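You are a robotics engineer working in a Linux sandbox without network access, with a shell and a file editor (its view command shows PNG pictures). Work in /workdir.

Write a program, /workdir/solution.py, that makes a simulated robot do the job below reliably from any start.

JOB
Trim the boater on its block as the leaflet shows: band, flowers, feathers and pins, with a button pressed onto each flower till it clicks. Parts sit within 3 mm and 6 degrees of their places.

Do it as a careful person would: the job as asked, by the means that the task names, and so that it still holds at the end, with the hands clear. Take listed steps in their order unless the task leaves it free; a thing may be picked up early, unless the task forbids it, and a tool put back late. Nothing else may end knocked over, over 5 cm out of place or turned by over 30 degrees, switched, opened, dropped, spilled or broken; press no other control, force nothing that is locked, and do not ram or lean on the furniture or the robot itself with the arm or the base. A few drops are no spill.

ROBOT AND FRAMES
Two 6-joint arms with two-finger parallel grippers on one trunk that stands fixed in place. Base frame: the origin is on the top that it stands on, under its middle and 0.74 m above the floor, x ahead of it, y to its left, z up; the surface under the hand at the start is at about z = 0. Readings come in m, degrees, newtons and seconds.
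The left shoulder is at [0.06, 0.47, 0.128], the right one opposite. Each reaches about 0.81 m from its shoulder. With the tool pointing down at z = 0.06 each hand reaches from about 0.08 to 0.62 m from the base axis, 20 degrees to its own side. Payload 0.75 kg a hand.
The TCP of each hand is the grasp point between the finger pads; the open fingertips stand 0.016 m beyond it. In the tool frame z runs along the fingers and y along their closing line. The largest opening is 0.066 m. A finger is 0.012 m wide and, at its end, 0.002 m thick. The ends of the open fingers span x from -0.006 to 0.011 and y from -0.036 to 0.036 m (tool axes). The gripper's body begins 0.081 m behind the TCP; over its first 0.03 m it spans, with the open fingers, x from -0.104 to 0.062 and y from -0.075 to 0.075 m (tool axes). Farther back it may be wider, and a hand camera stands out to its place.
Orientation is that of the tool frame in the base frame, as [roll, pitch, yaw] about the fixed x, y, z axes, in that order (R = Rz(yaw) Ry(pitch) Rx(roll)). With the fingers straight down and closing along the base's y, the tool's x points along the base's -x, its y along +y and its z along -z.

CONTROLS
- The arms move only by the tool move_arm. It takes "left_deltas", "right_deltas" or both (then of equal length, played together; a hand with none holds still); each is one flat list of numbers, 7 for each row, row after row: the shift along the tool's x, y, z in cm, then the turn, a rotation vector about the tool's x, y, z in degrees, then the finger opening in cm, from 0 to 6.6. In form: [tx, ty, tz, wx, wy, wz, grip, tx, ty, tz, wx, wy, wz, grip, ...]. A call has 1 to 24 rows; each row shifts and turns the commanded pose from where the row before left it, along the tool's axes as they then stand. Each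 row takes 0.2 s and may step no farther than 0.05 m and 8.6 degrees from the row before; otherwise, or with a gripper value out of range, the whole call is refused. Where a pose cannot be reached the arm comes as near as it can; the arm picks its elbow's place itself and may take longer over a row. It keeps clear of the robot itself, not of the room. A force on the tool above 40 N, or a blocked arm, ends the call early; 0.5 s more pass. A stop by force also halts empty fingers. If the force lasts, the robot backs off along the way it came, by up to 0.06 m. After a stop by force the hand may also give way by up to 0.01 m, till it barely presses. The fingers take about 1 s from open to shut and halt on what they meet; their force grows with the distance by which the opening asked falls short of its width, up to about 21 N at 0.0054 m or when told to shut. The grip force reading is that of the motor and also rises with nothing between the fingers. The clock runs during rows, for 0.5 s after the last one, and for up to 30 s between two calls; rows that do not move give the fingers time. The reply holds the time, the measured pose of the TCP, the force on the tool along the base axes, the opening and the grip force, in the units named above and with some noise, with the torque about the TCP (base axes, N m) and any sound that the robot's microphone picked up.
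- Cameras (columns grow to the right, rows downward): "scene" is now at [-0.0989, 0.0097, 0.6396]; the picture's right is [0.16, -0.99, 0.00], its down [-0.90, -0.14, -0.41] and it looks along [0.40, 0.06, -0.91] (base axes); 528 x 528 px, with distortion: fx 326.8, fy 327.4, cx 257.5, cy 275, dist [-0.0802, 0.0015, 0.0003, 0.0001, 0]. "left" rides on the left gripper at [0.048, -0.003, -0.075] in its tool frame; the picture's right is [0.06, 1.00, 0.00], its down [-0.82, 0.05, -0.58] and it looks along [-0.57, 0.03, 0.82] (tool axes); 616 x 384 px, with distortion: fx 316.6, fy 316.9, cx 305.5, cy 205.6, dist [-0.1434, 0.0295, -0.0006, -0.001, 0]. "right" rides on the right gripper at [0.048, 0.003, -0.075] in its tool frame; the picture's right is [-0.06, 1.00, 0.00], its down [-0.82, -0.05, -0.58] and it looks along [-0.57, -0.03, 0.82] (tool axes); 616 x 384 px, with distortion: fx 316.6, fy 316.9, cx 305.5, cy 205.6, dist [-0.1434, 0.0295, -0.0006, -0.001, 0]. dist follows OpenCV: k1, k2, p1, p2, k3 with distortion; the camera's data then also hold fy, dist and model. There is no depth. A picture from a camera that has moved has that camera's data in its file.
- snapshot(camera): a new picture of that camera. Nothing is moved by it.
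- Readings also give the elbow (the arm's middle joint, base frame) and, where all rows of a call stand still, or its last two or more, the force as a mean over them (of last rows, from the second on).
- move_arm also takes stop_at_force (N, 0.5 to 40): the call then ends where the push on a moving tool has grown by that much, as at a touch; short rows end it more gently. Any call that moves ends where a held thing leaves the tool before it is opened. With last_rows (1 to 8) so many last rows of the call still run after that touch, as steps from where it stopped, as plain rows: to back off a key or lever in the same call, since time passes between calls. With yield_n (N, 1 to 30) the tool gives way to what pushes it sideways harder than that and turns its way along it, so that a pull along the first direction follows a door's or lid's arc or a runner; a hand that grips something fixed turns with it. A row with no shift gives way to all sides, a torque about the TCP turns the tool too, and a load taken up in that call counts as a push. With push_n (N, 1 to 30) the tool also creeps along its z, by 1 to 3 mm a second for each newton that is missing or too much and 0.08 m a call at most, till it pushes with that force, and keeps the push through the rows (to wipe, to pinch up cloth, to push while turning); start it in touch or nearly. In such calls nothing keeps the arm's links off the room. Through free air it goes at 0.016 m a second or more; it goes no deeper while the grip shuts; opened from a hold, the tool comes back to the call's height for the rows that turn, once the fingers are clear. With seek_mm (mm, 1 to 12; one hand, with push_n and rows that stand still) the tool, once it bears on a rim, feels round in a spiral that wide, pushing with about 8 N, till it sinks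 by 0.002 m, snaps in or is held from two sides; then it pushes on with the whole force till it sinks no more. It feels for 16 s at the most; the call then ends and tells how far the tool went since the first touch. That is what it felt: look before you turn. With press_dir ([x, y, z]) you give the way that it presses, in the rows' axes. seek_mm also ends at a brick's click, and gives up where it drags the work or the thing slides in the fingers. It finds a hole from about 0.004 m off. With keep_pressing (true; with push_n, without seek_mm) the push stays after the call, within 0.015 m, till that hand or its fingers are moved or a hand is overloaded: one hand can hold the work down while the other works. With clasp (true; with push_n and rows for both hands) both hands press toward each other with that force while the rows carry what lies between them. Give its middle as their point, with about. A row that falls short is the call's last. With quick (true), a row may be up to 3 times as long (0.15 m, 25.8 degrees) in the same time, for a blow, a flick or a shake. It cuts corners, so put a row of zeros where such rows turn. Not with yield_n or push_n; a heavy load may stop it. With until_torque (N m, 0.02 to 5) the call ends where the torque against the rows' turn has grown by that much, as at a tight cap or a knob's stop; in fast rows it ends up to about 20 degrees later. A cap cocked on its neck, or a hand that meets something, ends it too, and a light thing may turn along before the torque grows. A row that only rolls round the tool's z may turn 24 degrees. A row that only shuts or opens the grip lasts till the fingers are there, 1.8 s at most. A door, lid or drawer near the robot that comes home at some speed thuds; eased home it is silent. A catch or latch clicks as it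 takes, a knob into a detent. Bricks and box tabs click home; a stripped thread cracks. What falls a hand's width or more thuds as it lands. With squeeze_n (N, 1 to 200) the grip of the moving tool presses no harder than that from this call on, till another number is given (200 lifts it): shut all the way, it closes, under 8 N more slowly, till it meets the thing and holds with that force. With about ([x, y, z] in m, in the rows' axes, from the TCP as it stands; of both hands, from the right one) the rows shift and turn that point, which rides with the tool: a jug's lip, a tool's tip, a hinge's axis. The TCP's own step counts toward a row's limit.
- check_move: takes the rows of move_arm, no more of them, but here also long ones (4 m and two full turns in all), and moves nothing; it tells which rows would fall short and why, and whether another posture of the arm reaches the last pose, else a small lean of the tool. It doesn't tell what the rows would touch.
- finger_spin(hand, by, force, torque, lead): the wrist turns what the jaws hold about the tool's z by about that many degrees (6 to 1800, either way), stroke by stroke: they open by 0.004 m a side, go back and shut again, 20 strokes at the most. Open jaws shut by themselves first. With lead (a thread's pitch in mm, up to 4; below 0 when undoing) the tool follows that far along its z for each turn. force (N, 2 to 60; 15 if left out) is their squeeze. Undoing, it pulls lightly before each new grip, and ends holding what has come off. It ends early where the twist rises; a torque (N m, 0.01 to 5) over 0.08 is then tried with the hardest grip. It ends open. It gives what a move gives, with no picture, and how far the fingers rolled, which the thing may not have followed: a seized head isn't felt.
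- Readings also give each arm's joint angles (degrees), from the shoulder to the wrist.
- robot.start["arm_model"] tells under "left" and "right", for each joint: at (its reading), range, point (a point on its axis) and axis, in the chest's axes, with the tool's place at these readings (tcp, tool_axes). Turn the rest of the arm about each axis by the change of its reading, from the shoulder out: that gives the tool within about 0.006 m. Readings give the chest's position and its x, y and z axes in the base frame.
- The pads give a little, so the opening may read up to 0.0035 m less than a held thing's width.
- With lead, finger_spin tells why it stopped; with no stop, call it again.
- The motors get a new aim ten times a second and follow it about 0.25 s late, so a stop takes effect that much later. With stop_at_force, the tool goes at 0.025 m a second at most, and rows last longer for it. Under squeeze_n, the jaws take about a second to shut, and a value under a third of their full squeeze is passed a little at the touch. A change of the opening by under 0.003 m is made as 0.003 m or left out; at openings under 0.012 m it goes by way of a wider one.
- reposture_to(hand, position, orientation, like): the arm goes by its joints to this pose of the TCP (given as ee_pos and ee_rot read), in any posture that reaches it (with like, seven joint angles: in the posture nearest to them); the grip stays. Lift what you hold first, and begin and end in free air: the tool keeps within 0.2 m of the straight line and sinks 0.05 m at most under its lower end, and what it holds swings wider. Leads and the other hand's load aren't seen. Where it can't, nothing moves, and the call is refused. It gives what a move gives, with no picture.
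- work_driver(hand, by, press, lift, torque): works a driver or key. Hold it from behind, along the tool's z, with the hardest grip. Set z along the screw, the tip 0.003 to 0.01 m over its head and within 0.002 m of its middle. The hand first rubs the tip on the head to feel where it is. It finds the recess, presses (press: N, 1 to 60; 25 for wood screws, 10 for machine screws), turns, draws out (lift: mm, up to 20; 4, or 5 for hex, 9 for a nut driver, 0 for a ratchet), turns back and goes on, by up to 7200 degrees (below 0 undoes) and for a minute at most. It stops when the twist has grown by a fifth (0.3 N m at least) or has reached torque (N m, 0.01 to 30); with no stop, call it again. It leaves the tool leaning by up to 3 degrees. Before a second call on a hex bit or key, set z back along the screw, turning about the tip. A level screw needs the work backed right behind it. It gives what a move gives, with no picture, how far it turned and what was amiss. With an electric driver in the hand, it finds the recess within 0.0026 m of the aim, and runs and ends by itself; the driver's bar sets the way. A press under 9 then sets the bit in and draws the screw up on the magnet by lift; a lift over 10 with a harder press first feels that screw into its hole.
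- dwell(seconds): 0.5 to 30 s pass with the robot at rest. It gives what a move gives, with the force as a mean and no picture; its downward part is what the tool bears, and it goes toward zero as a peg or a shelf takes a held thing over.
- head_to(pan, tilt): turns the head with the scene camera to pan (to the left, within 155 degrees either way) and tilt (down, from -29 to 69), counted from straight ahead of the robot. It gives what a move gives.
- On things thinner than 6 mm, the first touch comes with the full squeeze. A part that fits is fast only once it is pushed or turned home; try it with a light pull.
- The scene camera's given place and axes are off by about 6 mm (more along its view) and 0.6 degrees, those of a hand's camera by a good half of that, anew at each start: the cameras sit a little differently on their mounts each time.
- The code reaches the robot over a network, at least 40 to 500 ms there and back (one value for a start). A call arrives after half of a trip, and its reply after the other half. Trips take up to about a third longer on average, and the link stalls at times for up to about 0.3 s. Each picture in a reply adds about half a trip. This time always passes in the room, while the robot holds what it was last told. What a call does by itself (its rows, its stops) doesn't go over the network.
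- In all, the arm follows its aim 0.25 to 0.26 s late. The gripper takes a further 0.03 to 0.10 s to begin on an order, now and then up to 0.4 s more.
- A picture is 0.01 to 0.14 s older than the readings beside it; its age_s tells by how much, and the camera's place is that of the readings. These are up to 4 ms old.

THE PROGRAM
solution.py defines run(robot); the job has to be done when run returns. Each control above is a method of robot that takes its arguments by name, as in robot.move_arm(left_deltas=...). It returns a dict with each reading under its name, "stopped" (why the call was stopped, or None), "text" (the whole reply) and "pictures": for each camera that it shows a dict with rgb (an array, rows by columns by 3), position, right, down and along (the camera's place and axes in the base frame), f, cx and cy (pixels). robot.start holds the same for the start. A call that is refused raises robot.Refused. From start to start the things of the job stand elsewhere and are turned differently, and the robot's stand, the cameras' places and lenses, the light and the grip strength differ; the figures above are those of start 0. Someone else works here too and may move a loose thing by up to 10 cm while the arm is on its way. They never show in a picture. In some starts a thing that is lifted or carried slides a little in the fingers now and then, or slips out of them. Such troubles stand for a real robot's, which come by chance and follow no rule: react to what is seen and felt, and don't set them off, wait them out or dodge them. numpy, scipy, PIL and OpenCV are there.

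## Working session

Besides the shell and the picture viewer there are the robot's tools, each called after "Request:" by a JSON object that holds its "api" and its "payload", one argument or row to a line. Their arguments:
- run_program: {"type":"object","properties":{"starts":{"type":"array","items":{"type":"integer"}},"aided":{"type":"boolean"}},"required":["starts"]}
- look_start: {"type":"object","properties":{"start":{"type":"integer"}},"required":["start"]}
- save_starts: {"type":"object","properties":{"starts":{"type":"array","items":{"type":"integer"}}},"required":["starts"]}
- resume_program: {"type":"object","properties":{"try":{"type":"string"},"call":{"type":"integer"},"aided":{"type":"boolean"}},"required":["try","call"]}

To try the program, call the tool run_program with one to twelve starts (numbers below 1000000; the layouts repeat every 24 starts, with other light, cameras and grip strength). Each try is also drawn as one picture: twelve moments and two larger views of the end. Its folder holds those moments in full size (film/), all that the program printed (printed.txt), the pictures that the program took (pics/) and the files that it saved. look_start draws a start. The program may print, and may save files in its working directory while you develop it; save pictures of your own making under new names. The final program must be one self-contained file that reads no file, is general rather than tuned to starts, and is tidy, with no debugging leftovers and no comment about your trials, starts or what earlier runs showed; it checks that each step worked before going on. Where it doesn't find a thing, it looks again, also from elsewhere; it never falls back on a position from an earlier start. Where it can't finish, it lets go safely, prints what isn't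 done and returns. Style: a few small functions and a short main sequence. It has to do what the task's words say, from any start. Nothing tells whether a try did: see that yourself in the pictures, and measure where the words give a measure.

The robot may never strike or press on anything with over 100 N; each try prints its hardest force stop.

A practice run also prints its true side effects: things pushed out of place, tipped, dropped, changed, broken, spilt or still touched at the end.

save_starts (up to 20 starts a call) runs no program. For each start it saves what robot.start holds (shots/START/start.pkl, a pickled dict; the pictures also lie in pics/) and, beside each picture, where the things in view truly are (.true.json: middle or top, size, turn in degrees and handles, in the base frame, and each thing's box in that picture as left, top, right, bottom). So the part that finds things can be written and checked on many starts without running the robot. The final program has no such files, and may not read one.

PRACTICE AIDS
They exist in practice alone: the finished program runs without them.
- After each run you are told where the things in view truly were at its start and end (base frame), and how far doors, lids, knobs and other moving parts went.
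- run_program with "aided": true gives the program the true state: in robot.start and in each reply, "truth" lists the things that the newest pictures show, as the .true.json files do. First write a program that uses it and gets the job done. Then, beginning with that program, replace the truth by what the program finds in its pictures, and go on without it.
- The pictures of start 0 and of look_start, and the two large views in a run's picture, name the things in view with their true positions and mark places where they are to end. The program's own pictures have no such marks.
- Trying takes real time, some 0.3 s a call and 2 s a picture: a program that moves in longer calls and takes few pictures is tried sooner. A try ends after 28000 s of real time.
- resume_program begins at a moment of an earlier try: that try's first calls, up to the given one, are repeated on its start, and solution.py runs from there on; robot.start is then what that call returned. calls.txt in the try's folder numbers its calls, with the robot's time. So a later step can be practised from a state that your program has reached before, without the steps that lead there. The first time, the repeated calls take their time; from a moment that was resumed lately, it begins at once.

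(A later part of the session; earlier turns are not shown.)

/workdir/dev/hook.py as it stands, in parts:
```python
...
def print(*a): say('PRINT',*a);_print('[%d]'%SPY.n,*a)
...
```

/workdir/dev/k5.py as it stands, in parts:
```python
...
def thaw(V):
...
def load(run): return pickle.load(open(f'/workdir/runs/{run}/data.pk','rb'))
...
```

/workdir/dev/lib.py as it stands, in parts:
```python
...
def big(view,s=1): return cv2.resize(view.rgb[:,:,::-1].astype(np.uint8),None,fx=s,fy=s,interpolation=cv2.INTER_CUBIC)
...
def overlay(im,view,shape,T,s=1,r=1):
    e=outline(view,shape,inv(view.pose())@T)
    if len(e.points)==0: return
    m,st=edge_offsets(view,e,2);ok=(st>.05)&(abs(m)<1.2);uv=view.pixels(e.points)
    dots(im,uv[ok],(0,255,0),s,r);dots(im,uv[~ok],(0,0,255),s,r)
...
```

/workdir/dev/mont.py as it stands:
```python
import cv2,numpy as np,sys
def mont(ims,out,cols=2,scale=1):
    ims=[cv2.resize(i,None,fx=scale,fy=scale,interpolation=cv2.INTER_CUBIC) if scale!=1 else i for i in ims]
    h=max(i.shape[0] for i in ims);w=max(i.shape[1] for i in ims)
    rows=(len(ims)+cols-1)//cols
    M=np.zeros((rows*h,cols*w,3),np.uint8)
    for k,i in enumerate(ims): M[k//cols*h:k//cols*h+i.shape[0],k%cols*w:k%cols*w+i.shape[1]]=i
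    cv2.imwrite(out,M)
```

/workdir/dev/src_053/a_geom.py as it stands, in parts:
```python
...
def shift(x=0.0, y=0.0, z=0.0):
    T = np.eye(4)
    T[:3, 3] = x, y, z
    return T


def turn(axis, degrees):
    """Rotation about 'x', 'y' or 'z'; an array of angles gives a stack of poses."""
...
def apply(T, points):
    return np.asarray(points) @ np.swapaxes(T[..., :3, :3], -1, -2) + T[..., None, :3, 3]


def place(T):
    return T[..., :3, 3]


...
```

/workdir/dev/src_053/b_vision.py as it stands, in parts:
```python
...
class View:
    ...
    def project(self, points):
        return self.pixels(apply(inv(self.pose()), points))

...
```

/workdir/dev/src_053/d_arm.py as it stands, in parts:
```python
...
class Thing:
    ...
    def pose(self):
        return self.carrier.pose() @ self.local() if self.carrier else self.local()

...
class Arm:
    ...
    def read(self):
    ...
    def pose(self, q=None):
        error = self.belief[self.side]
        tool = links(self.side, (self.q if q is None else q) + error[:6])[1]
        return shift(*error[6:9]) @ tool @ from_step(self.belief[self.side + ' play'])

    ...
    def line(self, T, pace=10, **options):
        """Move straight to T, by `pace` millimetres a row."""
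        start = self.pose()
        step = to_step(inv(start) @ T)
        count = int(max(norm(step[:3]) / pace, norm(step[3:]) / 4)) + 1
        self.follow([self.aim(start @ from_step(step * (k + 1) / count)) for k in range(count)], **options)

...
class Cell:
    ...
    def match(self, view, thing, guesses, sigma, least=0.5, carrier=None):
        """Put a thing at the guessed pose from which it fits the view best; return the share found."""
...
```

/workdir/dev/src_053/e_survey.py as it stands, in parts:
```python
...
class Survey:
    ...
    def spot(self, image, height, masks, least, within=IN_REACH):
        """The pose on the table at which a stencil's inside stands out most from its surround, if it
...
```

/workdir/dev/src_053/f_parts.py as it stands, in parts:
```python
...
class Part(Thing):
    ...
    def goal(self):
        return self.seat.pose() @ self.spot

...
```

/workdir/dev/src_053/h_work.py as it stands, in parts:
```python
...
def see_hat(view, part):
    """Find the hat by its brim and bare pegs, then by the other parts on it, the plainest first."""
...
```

```bash
cd /workdir; cat src/h_work.py
```

```text
# ---------------------------------------------------------------- looking

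IN_HAND = np.array([1.5, 0.5, 1.5, 2, 4, 2])      # spread of a part's pose about the pads
SLIDE = np.array([5, 0.5, 5, 2, 10, 2])           # what it may slide on the way
NUDGE = (0.7, 0.7, 0.1, 0.1, 0.1, 1)              # what a touch may move the hat and its band
SIGHT = PADS @ turn('y', -28)                     # its z is the camera's line of sight to the pads


def survey(cell, view):
    """Search a view for whatever is not located. The head's view renews what lies on the table."""
    search, hat, holder = Survey(cell, view), cell['hat'], cell['holder']
    loose = [t for t in cell.things.values() if isinstance(t, Part) and t.kind.search and not t.carrier]
    if view.camera is None:
        for thing in [part for part in loose if not part.known] + [holder]:
            thing.forget()
        if not hat.located() or cell.see(view, hat) < 0.5:
            hat.forget()
    for thing, find in ((hat, search.hat), (holder, search.holder)):
        if not thing.located():
            find(thing)
    if hat.located():
        for easel in [t for t in cell.things.values() if t.shape is EASEL and cell.room is None]:
            search.easel(easel)
        for part in loose:
            if not part.located():
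                part.kind.search(search, part)
        if view.camera is None:
            cell.room = search.room()


def all_views(cell):
    """Views of the table: from the head, then from the hands, round the hat and farther out."""
    for pan in (0, 35, -35, 0):
        yield cell.snapshot(pan)
    for radius, tilt in ((130, 30), (280, 0)) if cell['hat'].located() else ():
        for angle in (180, 240, 290, 340, 120, 70, 20):
            point = place(cell['hat'].pose() @ turn('z', angle) @ shift(radius))
            try:
                yield view_from(cell.arms, point, 260, angle + 180, tilt)
            except Trouble:
                continue


def find(thing):
    for view in all_views(thing.cell):
        survey(thing.cell, view)
        if isinstance(thing, Part) and thing.lost is not None:
            trace(view, thing)
        if thing.located():
            return
    raise Trouble(f'the {thing.name} is not to be seen')


def calibrate(arm):
    """Learn an arm's errors from its camera's views of the hat and of its own fingertips, which are
    surest to be found when they are close together."""
    cell, hat, side = arm.cell, arm.cell['hat'], SIDE[arm.side]
    for yaw, tilt, distance, opening in ((-50, 15, 300, 26), (10, 10, 270, 50), (-100, 30, 250, 66)):
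        view = view_from([arm], place(hat.pose()) + (0, 0, 35), distance, yaw * side, tilt, opening)
        covers, view.covers = view.covers, []
        fit(cell.belief, view, finger_shape(arm.width), arm.pose, 0.6)
        view.covers = covers
        cell.see(view, hat, 0.6)


def see_hat(view, part):
    """Find the hat by its brim and bare pegs, then by the other parts on it, the plainest first."""
    cell, hat = part.cell, part.cell['hat']
    hat.shape = hat_shape(peg for colour, peg in PEGS.items() if cell[f'{colour} flower'].carrier is not hat)
    marks = [t for t in cell.things.values() if t.carrier is hat and t is not part and t.kind.period]
    marks.sort(key=lambda t: (t is cell['band'], norm(view.project([place(t.pose())]) - view.size * (0.5, 0.3))))
    return max(cell.see(view, thing, 0.55) for thing in [hat] + marks)


def take_bearings(arm, part):
    """A picture, in which the hat and the other parts on it are found; say how well they showed."""
    view = arm.snapshot()
    return view, see_hat(view, part)


def glance(arm, part, least=0.45):
    """Refine the belief with a picture of a part; say if it showed."""
    return arm.cell.see(take_bearings(arm, part)[0], part, least) >= least


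def check_hold(arm, part):
    """See how a part sits in the fingers, as it may have slid; say if the hat showed too."""
    if not holds(arm, part.grip):
        raise Trouble(f'the {part.name} has slipped')
    if part.grip.lean or part.kind.tip and not part.grip.sets:
        return False
    belief, (view, bearings) = part.belief, take_bearings(arm, part)
    view.pose = lambda: arm.pose() @ SIGHT @ from_step(belief['illusion']) @ inv(SIGHT) @ arm.mount()

    def refit(sigma, keep, least):
        belief.fade('illusion', (0, 0, part.kind.illusion, 5 * part.slim, 5 * part.slim, 0))
        before = belief.mean.copy(), belief.cov.copy()
        belief.fade(part.name, part.spread(sigma), keep)
        share = arm.cell.see(view, part, least)
        if share < least:
            belief.mean, belief.cov = before
        return share

    share = refit(IN_HAND, 0.7, 0.7)
    clearly = max(0.6, share + 0.15)
    if share < 0.7 and not (part.grip.sets and refit(SLIDE, 0, clearly) >= clearly):
        refit(IN_HAND, 0.7, 0.45)
    return bearings > 0.4


def check_colour(view, flower):
    """Sunlight bleaches the pale flowers, so from the head one may have been taken for another."""
    search, top = Survey(flower.cell, view), apply(flower.pose(), FLOWER_FACE)
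    shares = {flower.cell[f'{colour} flower']: search.share(search.like(colour, 0), top) for colour in PEGS}
    other = max(shares, key=shares.get)
    if shares[other] > 2 * shares[flower] + 0.1 and not other.carrier:
        other.put(flower.pose(), standing(3, 3))
        other.known = True
        raise Gone(flower)


def first_look(arm, part):
    """Make sure of a part, and of what stands close by it, before reaching for it. In the holder it
    may be hidden by its neighbour, which then shows that nothing has moved."""
    cell, view = arm.cell, arm.snapshot()
    see_hat(view, part)
    if part.carrier is cell['holder']:
        cell.see(view, part.carrier, 0.55)
        row = [t for t in cell.things.values() if t.carrier is part.carrier and t.kind is part.kind]
        share = max(cell.see(view, t) for t in row[::-1])
    elif not part.stands():
        share = cell.see(view, part)
    else:
        yaws = {360: (-12, -6, 0, 6, 12), 60: (0, 20, 40), 0: (0,)}[part.kind.period]
        share = cell.match(view, part, part.pose() @ turn('z', yaws), standing(5, 20 / len(yaws)))
    if share < 0.5:
        raise Gone(part)
    if part.kind is KINDS['flower'] and part.stands():
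        check_colour(view, part)
    for other in cell.things.values():
        if isinstance(other, Part) and other is not part and other.located() and not other.carrier:
            if norm(place(other.pose() - part.pose())) < 90:
                cell.see(view, other, 0.6)


def at_rest(view, part, least):
    """Find a part near where it was let go; say if it showed. A feather may lean to its curved side,
    and a flower may have spun."""
    T, seat, shares = part.spot if part.carrier is part.seat else part.local(), part.carrier, []
    guesses = (T @ turn('x', (0, -4.3)) if part.kind is KINDS['feather'] else
               T @ turn('z', range(-24, 30, 12)) if part.kind is KINDS['flower'] else [T])
    for guess in guesses:
        part.rest(guess, seat)
        shares.append(part.cell.see(view, part, 2))
    part.rest(guesses[np.argmax(shares)], seat)
    return part.cell.see(view, part, least) >= least


def views_of(part, arms):
    """Close views of a part, from one side after another."""
    cell, middle = part.cell, apply(part.pose(), part.cloud).mean(0) if not part.carrier else place(part.pose())
    inward = np.degrees(np.arctan2(*(place(cell['hat'].pose()) - middle)[1::-1]))
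    (yaw, distance), eyes = (-40, 270) if part is cell['band'] else (inward / 4, 190), []
    nudged(cell)
    for aside in (0, 50, -50):
        view = view_from(arms, middle, distance, yaw + aside, 30, shunned=eyes)
        eyes.append(place(view.pose()))
        see_hat(view, part)
        yield view


def examine(part):
    """Find out from three sides how a part lies that has gone astray."""
    views, arms, T = [part.cell.snapshot()] if part.shape is BAND else [], list(part.cell.arms), part.pose()
    for view in views_of(part, arms):
        view.pose, arms[:] = view.pose().copy, [view.camera]
        views.append(view)
    part.forget()
    share, found = identify(views, part, T)
    part.put(found, part.spread(np.array([2, 2, 2, 3, 3, 3])))
    if share < 0.55:
        part.put(T, SLIDE)
        raise Gone(part)
    if part.stands():
        part.put(shift(*found[:2, 3]) @ turn('z', heading(found)), standing(2, 3))
    part.seen = True


def inspect(part):
    """Make sure of a part on the hat or in the holder."""
    cell = part.cell
    for view in views_of(part, cell.arms):
        if part.carrier is cell['holder']:
            cell.match(view, part.carrier, part.carrier.pose() @ turn('z', (0, -4, 4)), standing(5, 3))
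        part.seen = at_rest(view, part, 0.6)
        if part.seen:
            return
    raise Gone(part)


class Gone(Trouble):
    """A part is not where it was believed to be."""

    def __init__(self, part):
        super().__init__(f'the {part.name} is not where it was')
        holder = part.cell['holder']
        part.cell.doubts.append(part.mark(part.pose()))
        if part.carrier is part.seat or part.troubles > 1:
            part.stray()
        (holder if part.carrier is holder and part.troubles < 3 else part).forget()


# ---------------------------------------------------------------- handling

def holds(arm, grip):
    return 0.45 * grip.width < arm.width + 1 < grip.width + 5


def back_off(arm, way=STANDOFF):
    arm.line(arm.pose() @ shift(0, 0, -10), 4, rest=0, push=0)
    arm.line(arm.pose() @ shift(0, 0, 10 - way), 15)


def close_on(arm, part, grip, tool, pose=None):
    """From the standoff, bring the fingers round a part, or round another pose of it, and shut them."""
    def target(back=0):
        return (pose or part.pose)() @ tool @ shift(0, 0, -back)

    arm.line(target(24), 12)
    if not glance(arm, part, 0.35) and not pose:
        back_off(arm)
        raise Gone(part)
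    there = arm.descend(target(), within=0.8, along=target()[:3, 2]) < 4
    if there:
        arm.grip(0, squeeze_n=grip.squeeze)
    if not (there and holds(arm, grip)):
        arm.grip(grip.opening)
        back_off(arm)
        raise Trouble(f'the fingers missed the {part.name}')
    held = inv(arm.pose()) @ target() @ inv(grip.tool)
    held[1, 3] -= (held @ grip.tool @ PADS)[1, 3]
    part.grip, part.fumbled = grip, False
    part.put(held, part.spread(IN_HAND), arm, PADS)


def pick(part):
    rest, seen = onward(part, ways_to_set(part)), None
    for _ in range(3):
        _, arm, grip, tool = choose_grip(part, rest)
        standoff = part.pose() @ tool @ shift(0, 0, -STANDOFF)
        if arm is seen and norm(to_step(inv(arm.pose()) @ standoff)) < 25:
            break
        arm.other().park()
        arm.opening = grip.opening
        arm.travel(standoff)
        first_look(arm, part)
        seen = arm
    arm.opening, seated = grip.opening, part.carrier
    close_on(arm, part, grip, tool)
    if seated:
        arm.line(shift(0, 0, part.kind.entry + 5) @ arm.pose(), 4, push=0)
        arm.line(shift(0, 0, 30) @ arm.pose())
    else:
        back_off(arm)
    check_hold(arm, part)


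def lower(arm, part, goal, entry, drop):
    """Bring a held part to `drop` above goal(); it slips into something for the last `entry` millimetres.
    If it lands on the rim, it is lifted and tried a little aside."""
    def tool(height, aside=(0, 0)):
        T = shift(0, 0, height) @ goal() @ inv(part.local())
        sight = turn('z', heading(T @ SIGHT @ turn('y', -90)))
        return shift(*sight[:2, :2] @ aside) @ T

    def reach(height, within, stride=6, patience=20):
        tip = apply(part.local(), [(0, 0, part.kind.tip)])[0]
        left = arm.descend(tool(height, aside), tip, within, 2 if height > drop else 1.2, stride, patience=patience)
        if height < entry:
            nudged(part.cell)
        look(height)
        return left < 4

    def look(height):
        if not check_hold(arm, part) and height > entry > 0:
            find(part.cell['hat'])
            raise Trouble('the hat was not where it was believed')

    arm.other().park()
    arm.travel(tool(entry + 35))
    nudged(part.cell)
    look(entry + 35)
    stages = [height for height in (22, 8) if drop + 3 < height < entry - 10] + [drop]
    for *aside, patience in part.kind.tries:
        reach(entry + 11, 2, 12)
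        arrived = reach(entry + 4, 0.5) and all(reach(height, 1.2, 6, patience) for height in stages)
        off = place(part.pose() - goal())
        if not entry or arrived and off[2] < drop + 3.5 and (norm(off[:2]) < 4 or part.kind.tip):
            return
        arm.line(shift(0, 0, max(tool(entry + 18)[2, 3] - arm.pose()[2, 3], 5)) @ arm.pose(), 4, push=0)
        check_hold(arm, part)
    part.fumbled = not part.kind.tip
    raise Trouble(f'the {part.name} does not go home')


def nudged(cell):
    for name in ('hat', 'band'):
        cell.belief.loosen(name, NUDGE)


def let_go(arm, part, T, seat):
    """Ease the fingers off a part that should now come to the pose T on its seat, and check it."""
    if part.grip.squeeze > 4:
        arm.grip(0, squeeze_n=2)
    arm.grip(min(part.grip.opening, arm.width + 12))
    part.rest(T, seat)
    part.settings, part.seen = part.settings + (seat is part.seat), False
    nudged(part.cell)
    back_off(arm, 60)
    part.seen = at_rest(take_bearings(arm, part)[0], part, 0.5)


def straighten(part):
    """Line up a part that is twisted or leans in its place. A pinch where it should be does that,
    but a flower is taken as it lies and turned on its peg."""
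    flower = part.kind is KINDS['flower']
    start = part.pose if flower else part.goal
    ways = ways_to_hold(part, np.array([[start()], [part.goal()]]), 1, part.cell.arms, part.kind.rights)
    _, arm, grip, tool = cheapest(ways, f'straighten the {part.name}')
    arm.other().park()
    arm.opening = grip.opening
    arm.travel(start() @ tool @ shift(0, 0, -STANDOFF))
    glance(arm, part)
    close_on(arm, part, grip, tool, start)
    if flower:
        for _ in range(2):
            check_hold(arm, part)
            arm.line(part.goal() @ tool @ inv(part.local() @ grip.tool), 2, push=0)
    elif grip.sets:
        arm.line(shift(0, 0, 2) @ arm.pose(), 2, push=0)
        check_hold(arm, part)
        arm.descend(part.goal() @ inv(part.local()), place(part.local()), 0.5, 1.5)
    let_go(arm, part, part.spot, part.seat)


def hand_over(giver, part):
    giver.other().park()
    _, taker, grip, meeting = choose_meeting(giver, part)
    giver.travel(meeting @ inv(part.local()))
    check_hold(giver, part)
    taker.opening = grip.opening
    taker.travel(part.pose() @ grip.tool @ shift(0, 0, -STANDOFF))
    if not glance(taker, part):
        part.belief.loosen(part.name, SLIDE)
        if not glance(taker, part):
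            raise Trouble(f'the {taker.side} hand does not see the {part.name}')
    close_on(taker, part, grip, grip.tool)
    giver.grip(giver.width + 20)
    back_off(giver)


def set_down(arm, part):
    spot = choose_relay(arm, part)
    lower(arm, part, lambda: spot, 0, 1.5)
    let_go(arm, part, spot, None)
    part.seen &= not part.grip.lean


def deliver(part):
    """Put a held part in its place, or pass it on toward a better grip."""
    arm, settings = part.holder(), ways_to_set(part)
    way, least = next((way, least) for way, least in zip(settings, onward(part, settings))
                      if way.arm is arm and way.grip is part.grip)
    if way.cost <= min(least + 2, HOPELESS) and not part.fumbled:
        spot = part.spot @ way.tool @ inv(part.grip.tool)
        lower(arm, part, lambda: part.seat.pose() @ spot, part.kind.entry, part.kind.drop)
        let_go(arm, part, spot, part.seat)
    elif part.kind.tip and not part.grip.lean:
        hand_over(arm, part)
    else:
        set_down(arm, part)


def press(button):
    """Give a button short pushes with the shut fingertips, each harder than the last, till it clicks."""
    cell, choices = button.cell, []
    tips = shift(3, 0, 16)
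    tilts = np.repeat((0, 12, 24), 12)
    tools = np.array([hand_pose((0, 0, BUTTON_TOP), 30 * k, tilt) @ inv(tips) for k, tilt in enumerate(tilts)])
    for arm in cell.arms:
        poses = np.array([shift(0, 0, height) @ button.goal() @ tools for height in (0, 40)])
        costs = strain(arm, poses, 0, cell.bodies(*cell.arms, button)).max(0) + tilts / 8
        choices.append(Choice(costs.min(), arm, None, tools[costs.argmin()]))
    _, arm, _, tool = cheapest(choices, f'press the {button.name}')
    arm.other().park()
    arm.opening = 0
    arm.travel(shift(0, 0, 30) @ button.goal() @ tool)
    arm.grip(0, squeeze_n=200)
    glance(arm, button)
    arm.descend(shift(0, 0, 3) @ button.goal() @ tool, place(tips))
    start, clicks = arm.aim(button.goal() @ tool), cell.clicks
    for force in (24, 30, 37):
        arm.follow([start] * 5, push=(10, force, force, force, 0), rest=0)
        if cell.clicks > clicks:
            break
    arm.line(shift(0, 0, 40) @ arm.pose(), 5, push=0)
    nudged(cell)
    if cell.clicks == clicks:
        raise Trouble(f'the {button.name} did not click')


# ---------------------------------------------------------------- the job

def recover(part):
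    """After a trouble: note if a part was lost, trust it no more unseen, and get the hands clear."""
    arm = part.holder()
    if arm:
        arm.grip(0, squeeze_n=part.grip.squeeze)
    if arm and not holds(arm, part.grip):
        part.stray()
        if norm(place(part.pose() - part.goal())) < 70:
            part.rest(part.spot, part.seat)
        else:
            part.forget()
    elif part.located() and not part.carrier:
        if part.troubles > 1:
            part.cell.doubts += [place(part.pose())] * (part.lost is None)
            part.stray()
        part.forget()
    part.seen = False
    for arm in part.cell.arms:
        if arm.pose()[2, 3] < 150:
            arm.line(shift(0, 0, min(170 - arm.pose()[2, 3], 90)) @ arm.pose(), 6, push=0)


def next_step(part, clicked):
    """What brings a part nearer to being attached, or None if it is."""
    if not part.cell['hat'].located():
        return lambda part: find(part.cell['hat'])
    if part.holder():
        return deliver
    if clicked:
        return None
    if not part.located():
        return find
    if not part.seen and (part.carrier or part.lost is not None):
        return inspect if part.carrier else examine
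    if not part.sits():
        return straighten if part.kind.rights and part.sits(10, 45) else pick
    return press if part.base else None


def attach(part):
    """Bring a part to its place from wherever it is; say whether that worked."""
    clicks, failed, part.seen = part.cell.clicks, False, False
    for attempt in range(40):
        try:
            if failed:
                recover(part)
            if part.base and (failed or not attempt) and not part.holder() and not attach(part.base):
                break
            step, failed = next_step(part, part.base and part.cell.clicks > clicks), False
            if step is None:
                return True
            step(part)
        except (Trouble, part.cell.robot.Refused) as trouble:
            print(f'{trouble}; trying again')
            part.troubles, failed = part.troubles + 1, True
            if part.troubles > 7:
                break
    return False


def withdraw(arm):
    """Leave what a hand still holds on the table, and get the hand clear."""
    with suppress(Trouble, arm.cell.robot.Refused):
        if arm.load():
            set_down(arm, arm.load())
    with suppress(Trouble, arm.cell.robot.Refused):
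        arm.opening = arm.opening if arm.load() else 66
        arm.park()


def run(robot):
    cell = Cell(robot)
    parts = leaflet(cell)
    try:
        find(cell['hat'])
        for arm in cell.arms[::-1]:
            calibrate(arm)
        survey(cell, cell.snapshot())
        while parts and attach(parts[0]):
            parts.pop(0)
    except (Trouble, robot.Refused) as trouble:
        print(trouble)
    for arm in cell.arms:
        withdraw(arm)
    undone = [part.name for part in parts] or ['a button has popped off'] * (cell.clicks < len(PEGS))
    print('Not done: ' + ', '.join(dict.fromkeys(undone)) if undone else 'The boater is trimmed.')
```

```bash
cd /workdir; cat dev/hook.py; echo ------; cat dev/k4.py; echo ------; cat dev/k5.py; echo ------; cat dev/k6.py; echo -----; cat dev/t4.py; cat dev/lg.sh; ls; ls tries 2>/dev/null | tail -30
```

```text
# ======== development hooks
import pickle, os, sys, time as _time, traceback
np.set_printoptions(precision=1, suppress=True, linewidth=200)
LOG=[];SHOTS=[];SPY=None;CELL=None
def say(*a): LOG.append('[%d] '%SPY.n+' '.join(str(x) for x in a))
_print=print
def print(*a): say('PRINT',*a);_print('[%d]'%SPY.n,*a)
class Spy:
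    def __init__(s, robot): s.r=robot; s.start=robot.start; s.Refused=robot.Refused; s.log=[]; s.n=0; s.hat=None; s.truth=robot.start.get('truth'); s.last=robot.start
    def __getattr__(s, name):
        f=getattr(s.r,name)
        def call(**kw):
            out=f(**kw); s.n+=1
            if out.get('truth'):
                s.truth=out['truth'];s.hat=([t for t in s.truth if 'boater' in t['name']] or [s.hat])[0]
                if s.hat and s.hat not in s.truth: s.truth=s.truth+[s.hat]
            if 'time' in out: s.last=out
            s.log.append((s.n,name,kw,{k:v for k,v in out.items() if k not in ('pictures','text')}))
            extra=[l for l in out['text'].split('\n') if not l.startswith(('time','left','right','chest','head','taken','truth','stops so far'))]+[k+': '+str(v) for k,v in out.items() if 'out of reach' in k]
            if out.get('stopped') or (extra and name!='check_move' and name!='snapshot'): say('  !!',name,(out.get('stopped') or '')[:90] or ' | '.join(extra)[:200])
            return out
        return call
def true(t):
    key={'hat':'boater'}.get(t.name,t.name.replace(' flower',' felt') if t.name.endswith('flower') else t.name if 'feather' in t.name else t.name.split()[-1])
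    c=[x for x in SPY.truth or [] if (key in x['name'] if key!='pin' else 'hat pin' in x['name'])]
    if t.located(): c.sort(key=lambda x:norm(np.array(x['centre'])*1e3-place(t.pose())))
    return (np.array(c[0]['centre'])*1e3,c[0]['yaw'],c[0]['tilt']) if c else ()
def where(t):
    if not t.located(): return t.name+' ?'
    T=t.pose();return '%s %s yaw %.1f tilt %.1f'%(t.name,place(T),heading(T),np.degrees(np.arccos(min(T[2,2],1))))+(' TRUE %s %s %s'%true(t) if true(t) else '')
def shot(v):
    SHOTS.append(dict(n=SPY.n,side=v.camera.side if v.camera else 'scene',fits=[],cam=v.pose(),covers=v.covers,focus=v.focus,middle=v.middle,dist=v.dist,poses={t.name:t.pose() for t in CELL.things.values() if t.located()},jpg=cv2.imencode('.jpg',v.rgb.astype(np.uint8),[1,97,cv2.IMWRITE_JPEG_SAMPLING_FACTOR,cv2.IMWRITE_JPEG_SAMPLING_FACTOR_444])[1]));v.shot=SHOTS[-1];return v
def wrap_(owner,name,after):
    f=getattr(owner,name) if owner else globals().get(name)
    if f is None: return
    def g(*a,**k):
        out=f(*a,**k);after(out,*a,**k);return out
    setattr(owner,name,g) if owner else globals().__setitem__(name,g)
wrap_(Arm,'snapshot',lambda v,*a:shot(v));wrap_(Cell,'head_view',lambda v,*a:shot(v))
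def _cell(out,c,r):
    global CELL;CELL=c
wrap_(Cell,'__init__',_cell)
_fit=fit
def fit(belief,view,shape,pose,least=0.5,hidden=None):
    T0=inv(view.pose())@pose(); s=_fit(belief,view,shape,pose,least,hidden)
    if hasattr(view,'shot') and least<2:
        view.shot['fits'].append(dict(shape=[tuple(l) for l in shape],before=T0,after=inv(view.pose())@pose(),share=s,least=least,world=pose())); view.shot['cam']=view.pose()
    return s
def fits():
    return ' '.join('%.2f(%.1f)'%(f['share'],norm(place(f['after']-f['before']))) for f in SHOTS[-1]['fits'])
gi=lambda p,g:[k for k,x in enumerate(p.kind.grips+p.kind.rescues) if x is g][0]
wrap_(None,'survey',lambda o,c,v:say('survey',*[t.name.split()[0][:3]+t.name.split()[-1][0]+('(%d,%d)'%tuple(t.pose()[:2,3]) if t.located() else '?') for t in c.things.values() if not t.carrier]))
wrap_(None,'calibrate',lambda o,a:say('calibrated',a.side,[' '.join('%.2f'%f['share'] for f in s['fits']) for s in SHOTS[-3:]],a.belief[a.side]))
wrap_(None,'glance',lambda o,a,p,*r:say('   glance',a.side[0],fits(),where(p)))
wrap_(None,'check_hold',lambda o,a,p:say('   hold',a.side[0],fits(),where(p),'| in hand',to_step(p.grip.tool@p.local()),'w%.1f'%a.width))
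wrap_(None,'at_rest',lambda o,v,p,l:say('   rest',fits(),where(p),'off',to_step(inv(p.goal())@p.pose()) if p.carrier and p.seat.located() else ''))
wrap_(None,'examine',lambda o,p:say(' EXAMINED',where(p)))
wrap_(None,'find_patch',lambda o,v,p,*r:say('  patch',len(v),o))
wrap_(None,'trace',lambda o,v,p:say('  trace',where(p)))
wrap_(None,'identify',lambda o,v,p,pt:say('  recognised %.2f'%o[0],place(o[1]),'tilt %d'%np.degrees(np.arccos(np.clip(o[1][2,2],-1,1)))))
wrap_(None,'inspect',lambda o,p:say(' inspected',p.name,p.sits()))
wrap_(None,'straighten',lambda o,p:say(' straightened',p.name,p.sits()))
wrap_(None,'first_look',lambda o,a,p:say('   first',a.side[0],fits(),where(p)))
wrap_(None,'choose_grip',lambda o,p,r:say('GRIP',p.name,o.arm.side,gi(p,o.grip),'%.1f'%o.cost))
wrap_(None,'choose_meeting',lambda o,a,p:say(' meeting',gi(p,o.grip),'%.1f'%o.cost,place(o.tool),heading(o.tool)))
wrap_(None,'choose_relay',lambda o,a,p:say(' relay',place(o)))
wrap_(None,'close_on',lambda o,a,p,*r:say(' closed %.1f'%a.width,to_step(p.grip.tool@p.local())))
wrap_(Arm,'descend',lambda o,a,T,*r,**k:say('   descend left %.1f'%o,to_step(inv(T)@a.pose()),SPY.last[a.side+'_wrist_force']))
wrap_(None,'let_go',lambda o,a,p,*r:say(' let go','hat',*true(CELL['hat']),'band',*true(CELL['band'])))
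_cc=check_colour
def check_colour(view,f):
    s=Survey(f.cell,view);top=apply(f.pose(), FLOWER_FACE)
    say('   colour',f.name,*['%s %.2f'%(c,s.share(s.like(c,0),top)) for c in PEGS]);_cc(view,f)
wrap_(None,'press',lambda o,p:say(' pressed'))
def judge():
    hat=true(CELL['hat'])
    if not hat: return
    H=shift(*hat[0][:2])@turn('z',hat[1]+90);out=['hat yaw %d'%(hat[1]+90)]
    MID={'band':(4.4,0,13),'flower':(0,0,5.5),'button':(0,0,7),'pin':(0,0,10.3),'feather':(0,1.4,41.5)}
    for p in CELL.things.values():
        if isinstance(p,Part) and p.grip and true(p):
            G=H@(p.spot if p.seat is CELL['hat'] else CELL['band'].spot@p.spot);c,yaw,tilt=true(p)
            d=c-apply(G,[MID[p.name.split()[-1]]])[0];y=wrap(yaw-heading(G),p.kind.period) if p.kind.period else 0
            out.append('%s%s %.0f,%.0f,%.0f y%.0f t%d%s'%(p.name[0],p.name.split()[-1][:2],*d,y,tilt,' BAD' if norm(d)>3 or np.hypot(y,tilt)>6 else ''))
    print(' | '.join(out))
_run=run
def run(robot):
    global SPY;SPY=spy=Spy(robot);t0=_time.process_time()
    try:
        _run(spy)
        if spy.truth: CELL.snapshot();judge()
    except Exception: print(traceback.format_exc()[-1200:])
    print('calls',spy.n,'pictures',len(SHOTS),'time',spy.last['time'],'cpu %.0f'%(_time.process_time()-t0),'MB',__import__('resource').getrusage(0).ru_maxrss//1024)
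    pickle.dump(dict(log=spy.log,shots=SHOTS,start={k:v for k,v in robot.start.items() if k!='pictures'}),open('dump.pk','wb'));open('log.txt','w').write('\n'.join(LOG)+'\n')
------

def freeze(cell):
    return dict(reply={k:v for k,v in cell.reply.items() if k not in('pictures','text')},belief=(cell.belief.mean.copy(),cell.belief.cov.copy(),dict(cell.belief.slots)),
                things={n:(t.carrier and (t.carrier.side if isinstance(t.carrier,Arm) else t.carrier.name),t.pivot,t.offset) for n,t in cell.things.items()},q={a.side:(a.q,a.width) for a in cell.arms})
def run(robot):
    import pickle
    R=np.random.default_rng(int(robot.start['pictures']['scene']['rgb'].sum()%100000))
    cell = Cell(robot);parts = leaflet(cell);find(cell['hat'])
    for arm in cell.arms[::-1]: calibrate(arm)
    survey(cell, cell.snapshot())
    KINDS['feather']=KINDS['feather']._replace(leeway=30)
    F=[cell['green feather'],cell['purple feather']]
    for f in F: f.kind=KINDS['feather']
    for p in [parts[0]]+F:
        if not attach(p): return print('FAILED',p.name)
    DATA=[];VIEWS=[]
    def state():
        out=np.full((4,5),np.nan)
        for k,key in enumerate(('green f','purple f','band','boater')):
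            for t in cell.reply['truth']:
                if key in t['name']: out[k]=np.r_[np.multiply(t['centre'],1e3),t['yaw'],t['tilt']]
        return out
    def look(part,yaw,tilt,dist,tag):
        T=vantages(apply(part.goal(),[(0,0,55)])[0],dist,[yaw],[tilt])
        c=[strain(a,shift(0,0,-20)@T,66,cell.bodies(*cell.arms))[0] for a in cell.arms];arm=cell.arms[int(np.argmin(c))]
        if min(c)>10: return print('no view',tag,c)
        arm.other().park();arm.opening=66;arm.travel(T[0],30);nudged(cell)
        out=robot.snapshot(camera=arm.side);pic=out['pictures'][arm.side];cell.reply['truth']=out['truth']
        VIEWS.append(dict(tag=tag,part=part.name,side=arm.side,state=state(),cell=freeze(cell),pic={k:v for k,v in pic.items() if k!='rgb'},png=cv2.imencode('.png',pic['rgb'])[1]))
    for n in range(N):
      try:
        k=n%2;part=F[k]
        for tag,(yaw,tilt,dist) in VIEWSET.items(): look(part,yaw,tilt,dist,tag)
        d,yaw,sq=R.choice(DS),R.choice(YAWS),R.choice(SQS)
        row=dict(k=k,d=d,yaw=yaw,sq=sq,steps=[state()]);DATA.append(row)
        start=lambda: part.goal()@turn('z',yaw)@turn('x',-np.degrees(d/68))
        _,arm,grip,tool=cheapest(ways_to_hold(part,np.array([[start()]]),1,cell.arms,part.kind.rights),'x')
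        row['grip']=[i for i,g in enumerate(part.kind.rights) if g is grip][0];row['side']=arm.side
        arm.other().park();arm.opening=grip.opening;arm.travel(start()@tool@shift(0,0,-STANDOFF));glance(arm,part)
        close_on(arm,part,grip._replace(squeeze=float(sq)),tool,start);row['steps'].append(state());row['w']=arm.width
        row['hand']=to_step(inv(start()@tool)@arm.pose())
        if sq>4: arm.grip(0,squeeze_n=2)
        row['steps'].append(state())
        arm.grip(min(part.grip.opening,arm.width+12));row['steps'].append(state())
        part.rest(part.spot,part.seat);nudged(cell);back_off(arm,60);at_rest(take_bearings(arm,part)[0],part,.5);row['steps'].append(state())
        pickle.dump((DATA,VIEWS),open('data.pk','wb'))
      except Trouble as t: print(n,t)
    pickle.dump((DATA,VIEWS),open('data.pk','wb'));print(len(DATA),'cycles')
N=14;DS=(-3,-1.5,0,0,1.5);YAWS=(-6,-3,0,0,3,6);SQS=(3,10)
VIEWSET={'out0':(90,0,195),'out-15':(90,-15,200),'out15':(90,15,195)}
------
exec(open('/workdir/dev/lib.py').read())
class Fake:
    Refused=RuntimeError
    def __init__(s,start): s.start=start
def thaw(V):
    c=V['cell'];cell=Cell(Fake(c['reply']));leaflet(cell)
    cell.belief.mean,cell.belief.cov,cell.belief.slots=c['belief'][0].copy(),c['belief'][1].copy(),dict(c['belief'][2])
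    arms={a.side:a for a in cell.arms}
    for n,(car,piv,off) in c['things'].items():
        t=cell[n];t.carrier,t.pivot,t.offset=car and (arms.get(car) or cell[car]),piv,off
    for s,(q,w) in c['q'].items(): arms[s].q,arms[s].width=q,w
    pic=dict(V['pic'],rgb=cv2.imdecode(V['png'],1));cell.robot.snapshot=lambda camera:{'pictures':{camera:pic}}
    return cell,arms[V['side']].snapshot(),cell[V['part']]
def load(run): return pickle.load(open(f'/workdir/runs/{run}/data.pk','rb'))
if __name__=='__main__':
    ims=[]
    for run,ks in (('055_start326',(0,1,2,3)),('055_start311',(3,4,5,6))):
        D,V=load(run)
        for k in ks:
            cell,view,part=thaw(V[k]);see_hat(view,part);at_rest(view,part,.3)
            im=big(view,2);c=view.project([apply(part.goal(),[(0,0,50)])[0]])[0].astype(int)*2
            im=im[max(c[1]-170,0):c[1]+170,c[0]-170:c[0]+170].copy();cv2.putText(im,'%s %s %s'%(V[k]['tag'],part.name[0],V[k]['state'][int(part.name[0]=='p'),3:]),(3,14),0,.5,(0,255,255),1);ims.append(im)
    mont(ims,'pics/b.png',4)
------
exec(open('/workdir/dev/k5.py').read().split("if __name__")[0])
import collections,multiprocessing as mp
def one(a):
    V,mode=a
    cell,view,part=thaw(V);see_hat(view,part)
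    if mode=='old': ok=at_rest(view,part,.3)
    else: ok=MODES[mode](view,part)
    k=int(part.name[0]=='p');T=part.pose();off=to_step(inv(part.goal())@T)
    return V['tag'],mode,wrap(heading(T)-V['state'][k,3]),np.hypot(*off[3:5]),V['state'][k,4],heading(cell['band'].pose())-V['state'][2,3],wrap(V['state'][k,3]-V['state'][2,3]-90),off[5]
def wide(sig,syaw,yaws=(0,)):
    def f(view,part):
        G=np.array([part.spot@turn('z',y)@turn('x',l) for y in yaws for l in (0,-4.3)])
        return part.cell.match(view,part,G,(.7,.7,.3,sig,sig,syaw),.3,part.seat)
    return f
MODES={'w2.5':wide(2.5,10),'w1':wide(1,10)}
if __name__=='__main__':
    VS=[v for r in sys.argv[1:] for v in load(r)[1]]
    with mp.Pool(8) as p: out=p.map(one,[(v,m) for m in ['old',*MODES] for v in VS])
    R=collections.defaultdict(list)
    for o in out: R[o[:2]].append(o[2:])
    for k in sorted(R):
        a=np.array(R[k]);up=a[:,2]<2;g=abs(a[:,4])<15
        print(k,len(a),'yaw err %.1f sd %.1f max %.1f'%(a[g,0].mean(),a[g,0].std(),abs(a[g,0]).max()),'slope %.2f'%np.polyfit(a[g,4],a[g,5],1)[0],'| tilt upright %.1f max %.1f leaning'%(a[up,1].mean(),a[up,1].max()),a[~up,1],'| band err %.1f sd %.1f'%(a[:,3].mean(),a[:,3].std()))
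-----
exec(open('/workdir/dev/lib.py').read())
def rundir(a): return sorted(glob.glob(f'/workdir/runs/*{a}'))[-1]
def getdump(run): return pickle.load(open(run+'/dump.pk','rb'))
def shot_view(s):
    pic=dict(rgb=cv2.imdecode(s['jpg'],1),f=s['focus'][0],fy=s['focus'][1],cx=s['middle'][0],cy=s['middle'][1],dist=s['dist'])
    return View(s['side'],pic,lambda:s['cam'],s['covers'])
def shots(run,ns,out='pics/a.png',cols=3,crop=None,k=1,marks=True):
    D=getdump(run);ims=[]
    for s in D['shots']:
        if s['n'] not in ns: continue
        v=shot_view(s);im=big(v,k)
        for f in s['fits'] if marks else []: overlay(im,v,[Layer(*l) for l in f['shape']],v.pose()@f['after'],k,.8)
        if crop: im=im[crop[1]*k:crop[3]*k,crop[0]*k:crop[2]*k].copy()
        cv2.putText(im,str(s['n'])+' '+' '.join('%.2f'%f['share'] for f in s['fits']),(3,14),0,.5,(0,255,255),1);ims.append(im)
    mont(ims,out,cols)
if __name__=='__main__':
    run=rundir(sys.argv[1]);ns=[int(x) for x in sys.argv[2].split(',')]
    shots(run,ns,cols=int(sys.argv[3]) if len(sys.argv)>3 else 3,crop=eval(sys.argv[4]) if len(sys.argv)>4 else None,k=int(sys.argv[5]) if len(sys.argv)>5 else 1,marks=len(sys.argv)<7)
#!/bin/bash
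# run from to [width]
awk -F'[][]' -v a=$2 -v b=$3 '$2>=a&&$2<=b' /workdir/runs/$1/log.txt | sed -E 's/ 0\.[0-4][0-9]\(0\.0\)/ ./g; s/ +/ /g; s/\[ /[/g; s/flower.s //' | cut -c1-${4:-190}
__pycache__
dev
pics
runs
shots
solution.py
src
start0
```

```bash
cd /workdir; cat dev/lib.py; ls runs | tail -30; cat dev/sub.py; nproc; python3 - <<'P'
exec(open('/workdir/dev/k5.py').read().split("if __name__")[0])
import glob
for r in sorted(glob.glob('runs/05[45]*')):
    try:
        D,V=load(r[5:]);print(r,len(D),len(V),set(v['tag'] for v in V))
    except Exception as e: print(r,e)
P
```

```text
import sys,glob,pickle,json,time,os
sys.path.append('/workdir/dev')
from mont import mont
for f in sorted(glob.glob('/workdir/src/[a-z]_*.py')): exec(compile(open(f).read(),f,'exec'))
np.set_printoptions(precision=1,suppress=True,linewidth=200)
def big(view,s=1): return cv2.resize(view.rgb[:,:,::-1].astype(np.uint8),None,fx=s,fy=s,interpolation=cv2.INTER_CUBIC)
def dots(im,uv,col=(0,0,255),s=1,r=1):
    for u,v in np.reshape(uv,(-1,2)):
        if abs(u)<5000 and abs(v)<5000: cv2.circle(im,(int(((u+.5)*s-.5)*16),int(((v+.5)*s-.5)*16)),int(r*16),col,-1,cv2.LINE_AA,4)
def overlay(im,view,shape,T,s=1,r=1):
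    e=outline(view,shape,inv(view.pose())@T)
    if len(e.points)==0: return
    m,st=edge_offsets(view,e,2);ok=(st>.05)&(abs(m)<1.2);uv=view.pixels(e.points)
    dots(im,uv[ok],(0,255,0),s,r);dots(im,uv[~ok],(0,0,255),s,r)
def given(p):
    T=shift(*np.multiply(p['position'],1e3));T[:3,:3]=np.transpose([p['right'],p['down'],p['along']]);return T
def gview(p,cam='scene'):
    T=given(p);return View(cam,p,lambda:T)
def truth_of(layout):
    T={}
    for f in glob.glob(f'/workdir/shots/{layout%24}/pics/*.true.json'):
        for t in json.load(open(f))['things']: T[(t['name'],tuple(t['centre']))]=t
    return [dict(t,p=np.array(t['centre'])*1e3) for t in T.values()]
def collected():
    return {int(f.split('start')[1].split('/')[0]):pickle.load(open(f,'rb')) for f in sorted(glob.glob('/workdir/runs/016*/views.pk'))}
052_start310
052_start311
052_start312
052_start313
052_start314
052_start315
052_start316
052_start317
052_start318
052_start319
053_start320
053_start321
053_start322
053_start323
053_start324
053_start325
053_start326
053_start327
053_start342
053_start366
054_start303
054_start311
054_start322
054_start326
054_start327
054_start342
055_start311
055_start322
055_start326
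055_start342
def sub(f,*pairs):
    f='/workdir/'+(f if '/' in f else 'src/'+f+'.py');s=open(f).read()
    for a,b in zip(pairs[::2],pairs[1::2]):
        assert s.count(a)==1,(f,a,s.count(a));s=s.replace(a,b)
    open(f,'w').write(s)
def between(f,a,b,new):
    f='/workdir/'+(f if '/' in f else 'src/'+f+'.py');s=open(f).read();assert s.count(a)==1,a;i=s.index(a);j=s.index(b,i) if b else len(s)
    open(f,'w').write(s[:i]+new+s[j:])
2
runs/054_start303 1 4 {'out15', 'out0', 'out-15'}
runs/054_start311 6 18 {'out15', 'out0', 'out-15'}
runs/054_start322 1 4 {'out15', 'out0', 'out-15'}
runs/054_start326 7 22 {'out15', 'out0', 'out-15'}
runs/054_start327 1 4 {'out15', 'out0', 'out-15'}
runs/054_start342 [Errno 2] No such file or directory: '/workdir/runs/054_start342/data.pk'
runs/055_start311 14 42 {'out15', 'out0', 'out-15'}
runs/055_start322 [Errno 2] No such file or directory: '/workdir/runs/055_start322/data.pk'
runs/055_start326 14 35 {'out15', 'out0', 'out-15'}
runs/055_start342 [Errno 2] No such file or directory: '/workdir/runs/055_start342/data.pk'
```

View /workdir/start0/pics/000_scene.png

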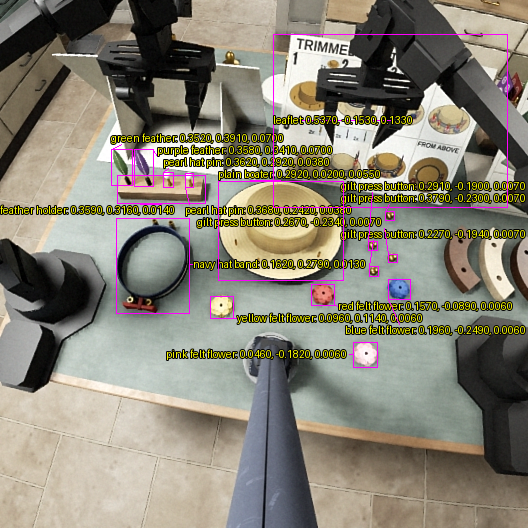

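```bash
cd /workdir; cat > dev/k7.py <<'P'
exec(open('/workdir/dev/k5.py').read().split("if __name__")[0])
ims=[]
for run,ks in (('055_start326',(0,1,2)),('055_start311',(3,4,5))):
    D,V=load(run)
    for k in ks:
        cell,view,part=thaw(V[k]);see_hat(view,part)
        part.cell.match(view,part,np.array([part.spot@turn('x',l) for l in (0,-4.3)]),(.7,.7,.3,2.5,2.5,10),.3,part.seat)
        S=4;im=big(view,S);overlay(im,view,part.shape,part.pose(),S,1.2);c=view.project([apply(part.goal(),[(0,0,60)])[0]])[0].astype(int)*S
        im=im[max(c[1]-240,0):max(c[1]-240,0)+480,c[0]-220:c[0]+220].copy();cv2.putText(im,'%s %s %s'%(V[k]['tag'],part.name[0],V[k]['state'][int(part.name[0]=='p'),3:]),(3,14),0,.5,(0,255,255),1);ims.append(im)
mont(ims,'pics/b.png',3)
P
python3 dev/k7.py
```

```text
(no output)
```

View /workdir/pics/b.png

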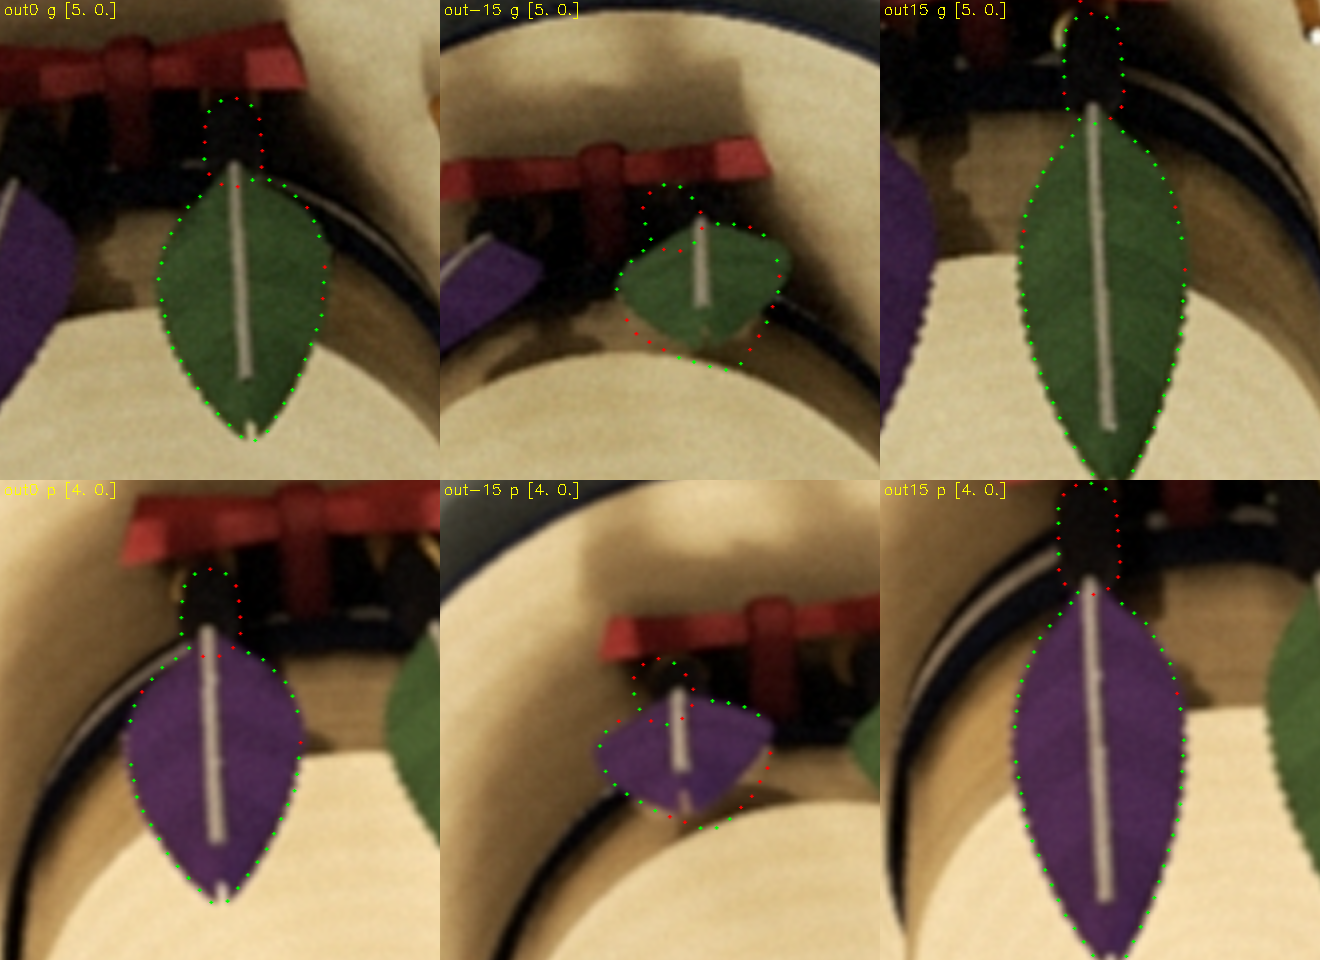

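```bash
cd /workdir; cat > dev/k7.py <<'P'
exec(open('/workdir/dev/k5.py').read().split("if __name__")[0])
ims=[]
for run,ks in (('055_start311',range(1,42,3)),):
    D,V=load(run)
    for k in ks:
        if V[k]['tag']!='out-15': continue
        cell,view,part=thaw(V[k]);see_hat(view,part)
        S=5;im=big(view,S);c=view.project([apply(part.goal(),[(0,0,60)])[0]])[0].astype(int)*S
        st=V[k]['state'];i=int(part.name[0]=='p')
        T=part.goal();T=shift(*place(T))@turn('z',st[i,3]);uv=view.project(apply(T,[(-15,3,58),(15,3,58)]))*S+2
        cv2.line(im,tuple(uv[0].astype(int)),tuple(uv[1].astype(int)),(0,255,255),1,cv2.LINE_AA)
        im=im[max(c[1]-130,0):max(c[1]-130,0)+260,c[0]-150:c[0]+150].copy();cv2.putText(im,'%s %s band %d'%(part.name[0],st[i,3:],st[2,3]+90),(3,14),0,.5,(0,255,255),1);ims.append(np.clip(im*1.4,0,255).astype(np.uint8))
mont(ims,'pics/b.png',5)
P
python3 dev/k7.py; grep -n "rest\|inspected" runs/053_start326/log.txt | tail -8 | cut -c1-200
```

```text
324:[733]    rest 0.97(0.2) 0.89(0.2) 0.90(0.1) 0.98(0.4) 0.90(0.0) 0.87(0.3) 0.93(0.6) second pin [311.9 113.8  50.6] yaw -87.7 tilt 2.0 off [-0.5 -0.4  0.  -1.8 -0.7  0.8]
325:[733]  inspected second pin True
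326:[735]    rest 0.98(0.7) 0.96(0.6) 0.00(0.0) 0.00(0.0) 0.00(0.0) 0.39(0.0) 0.83(1.7) green feather [315.9 -74.8  50.4] yaw 2.6 tilt 0.3 off [-0.3  0.6 -0.4  0.4 -0.1  1.5]
327:[735]  inspected green feather True
328:[737]    rest 0.93(0.1) 1.00(0.1) 0.00(0.0) 0.00(0.0) 0.00(0.0) 0.42(0.0) 0.92(1.0) purple feather [353.6 -74.2  50.3] yaw -1.8 tilt 2.9 off [-0.1  0.4 -0.3  0.7  2.7 -2.5]
329:[737]  inspected purple feather False
334:[753]    rest 0.96(0.3) 0.00(0.0) 0.00(0.0) 0.00(0.0) 0.00(0.0) 0.00(0.0) 0.82(0.9) purple feather [353.2 -74.2  50.4] yaw -5.6 tilt 1.3 off [ 0.1  0.4 -0.   0.2  1.  -5.6]
341:[768]    rest 0.92(0.3) 0.00(0.0) 0.00(0.0) 0.00(0.0) 0.00(0.0) 0.00(0.0) 0.91(1.9) purple feather [352.4 -74.9  52. ] yaw -0.7 tilt 4.1 off [-0.  -0.2  1.2 -4.  -0.1 -0.5]
```

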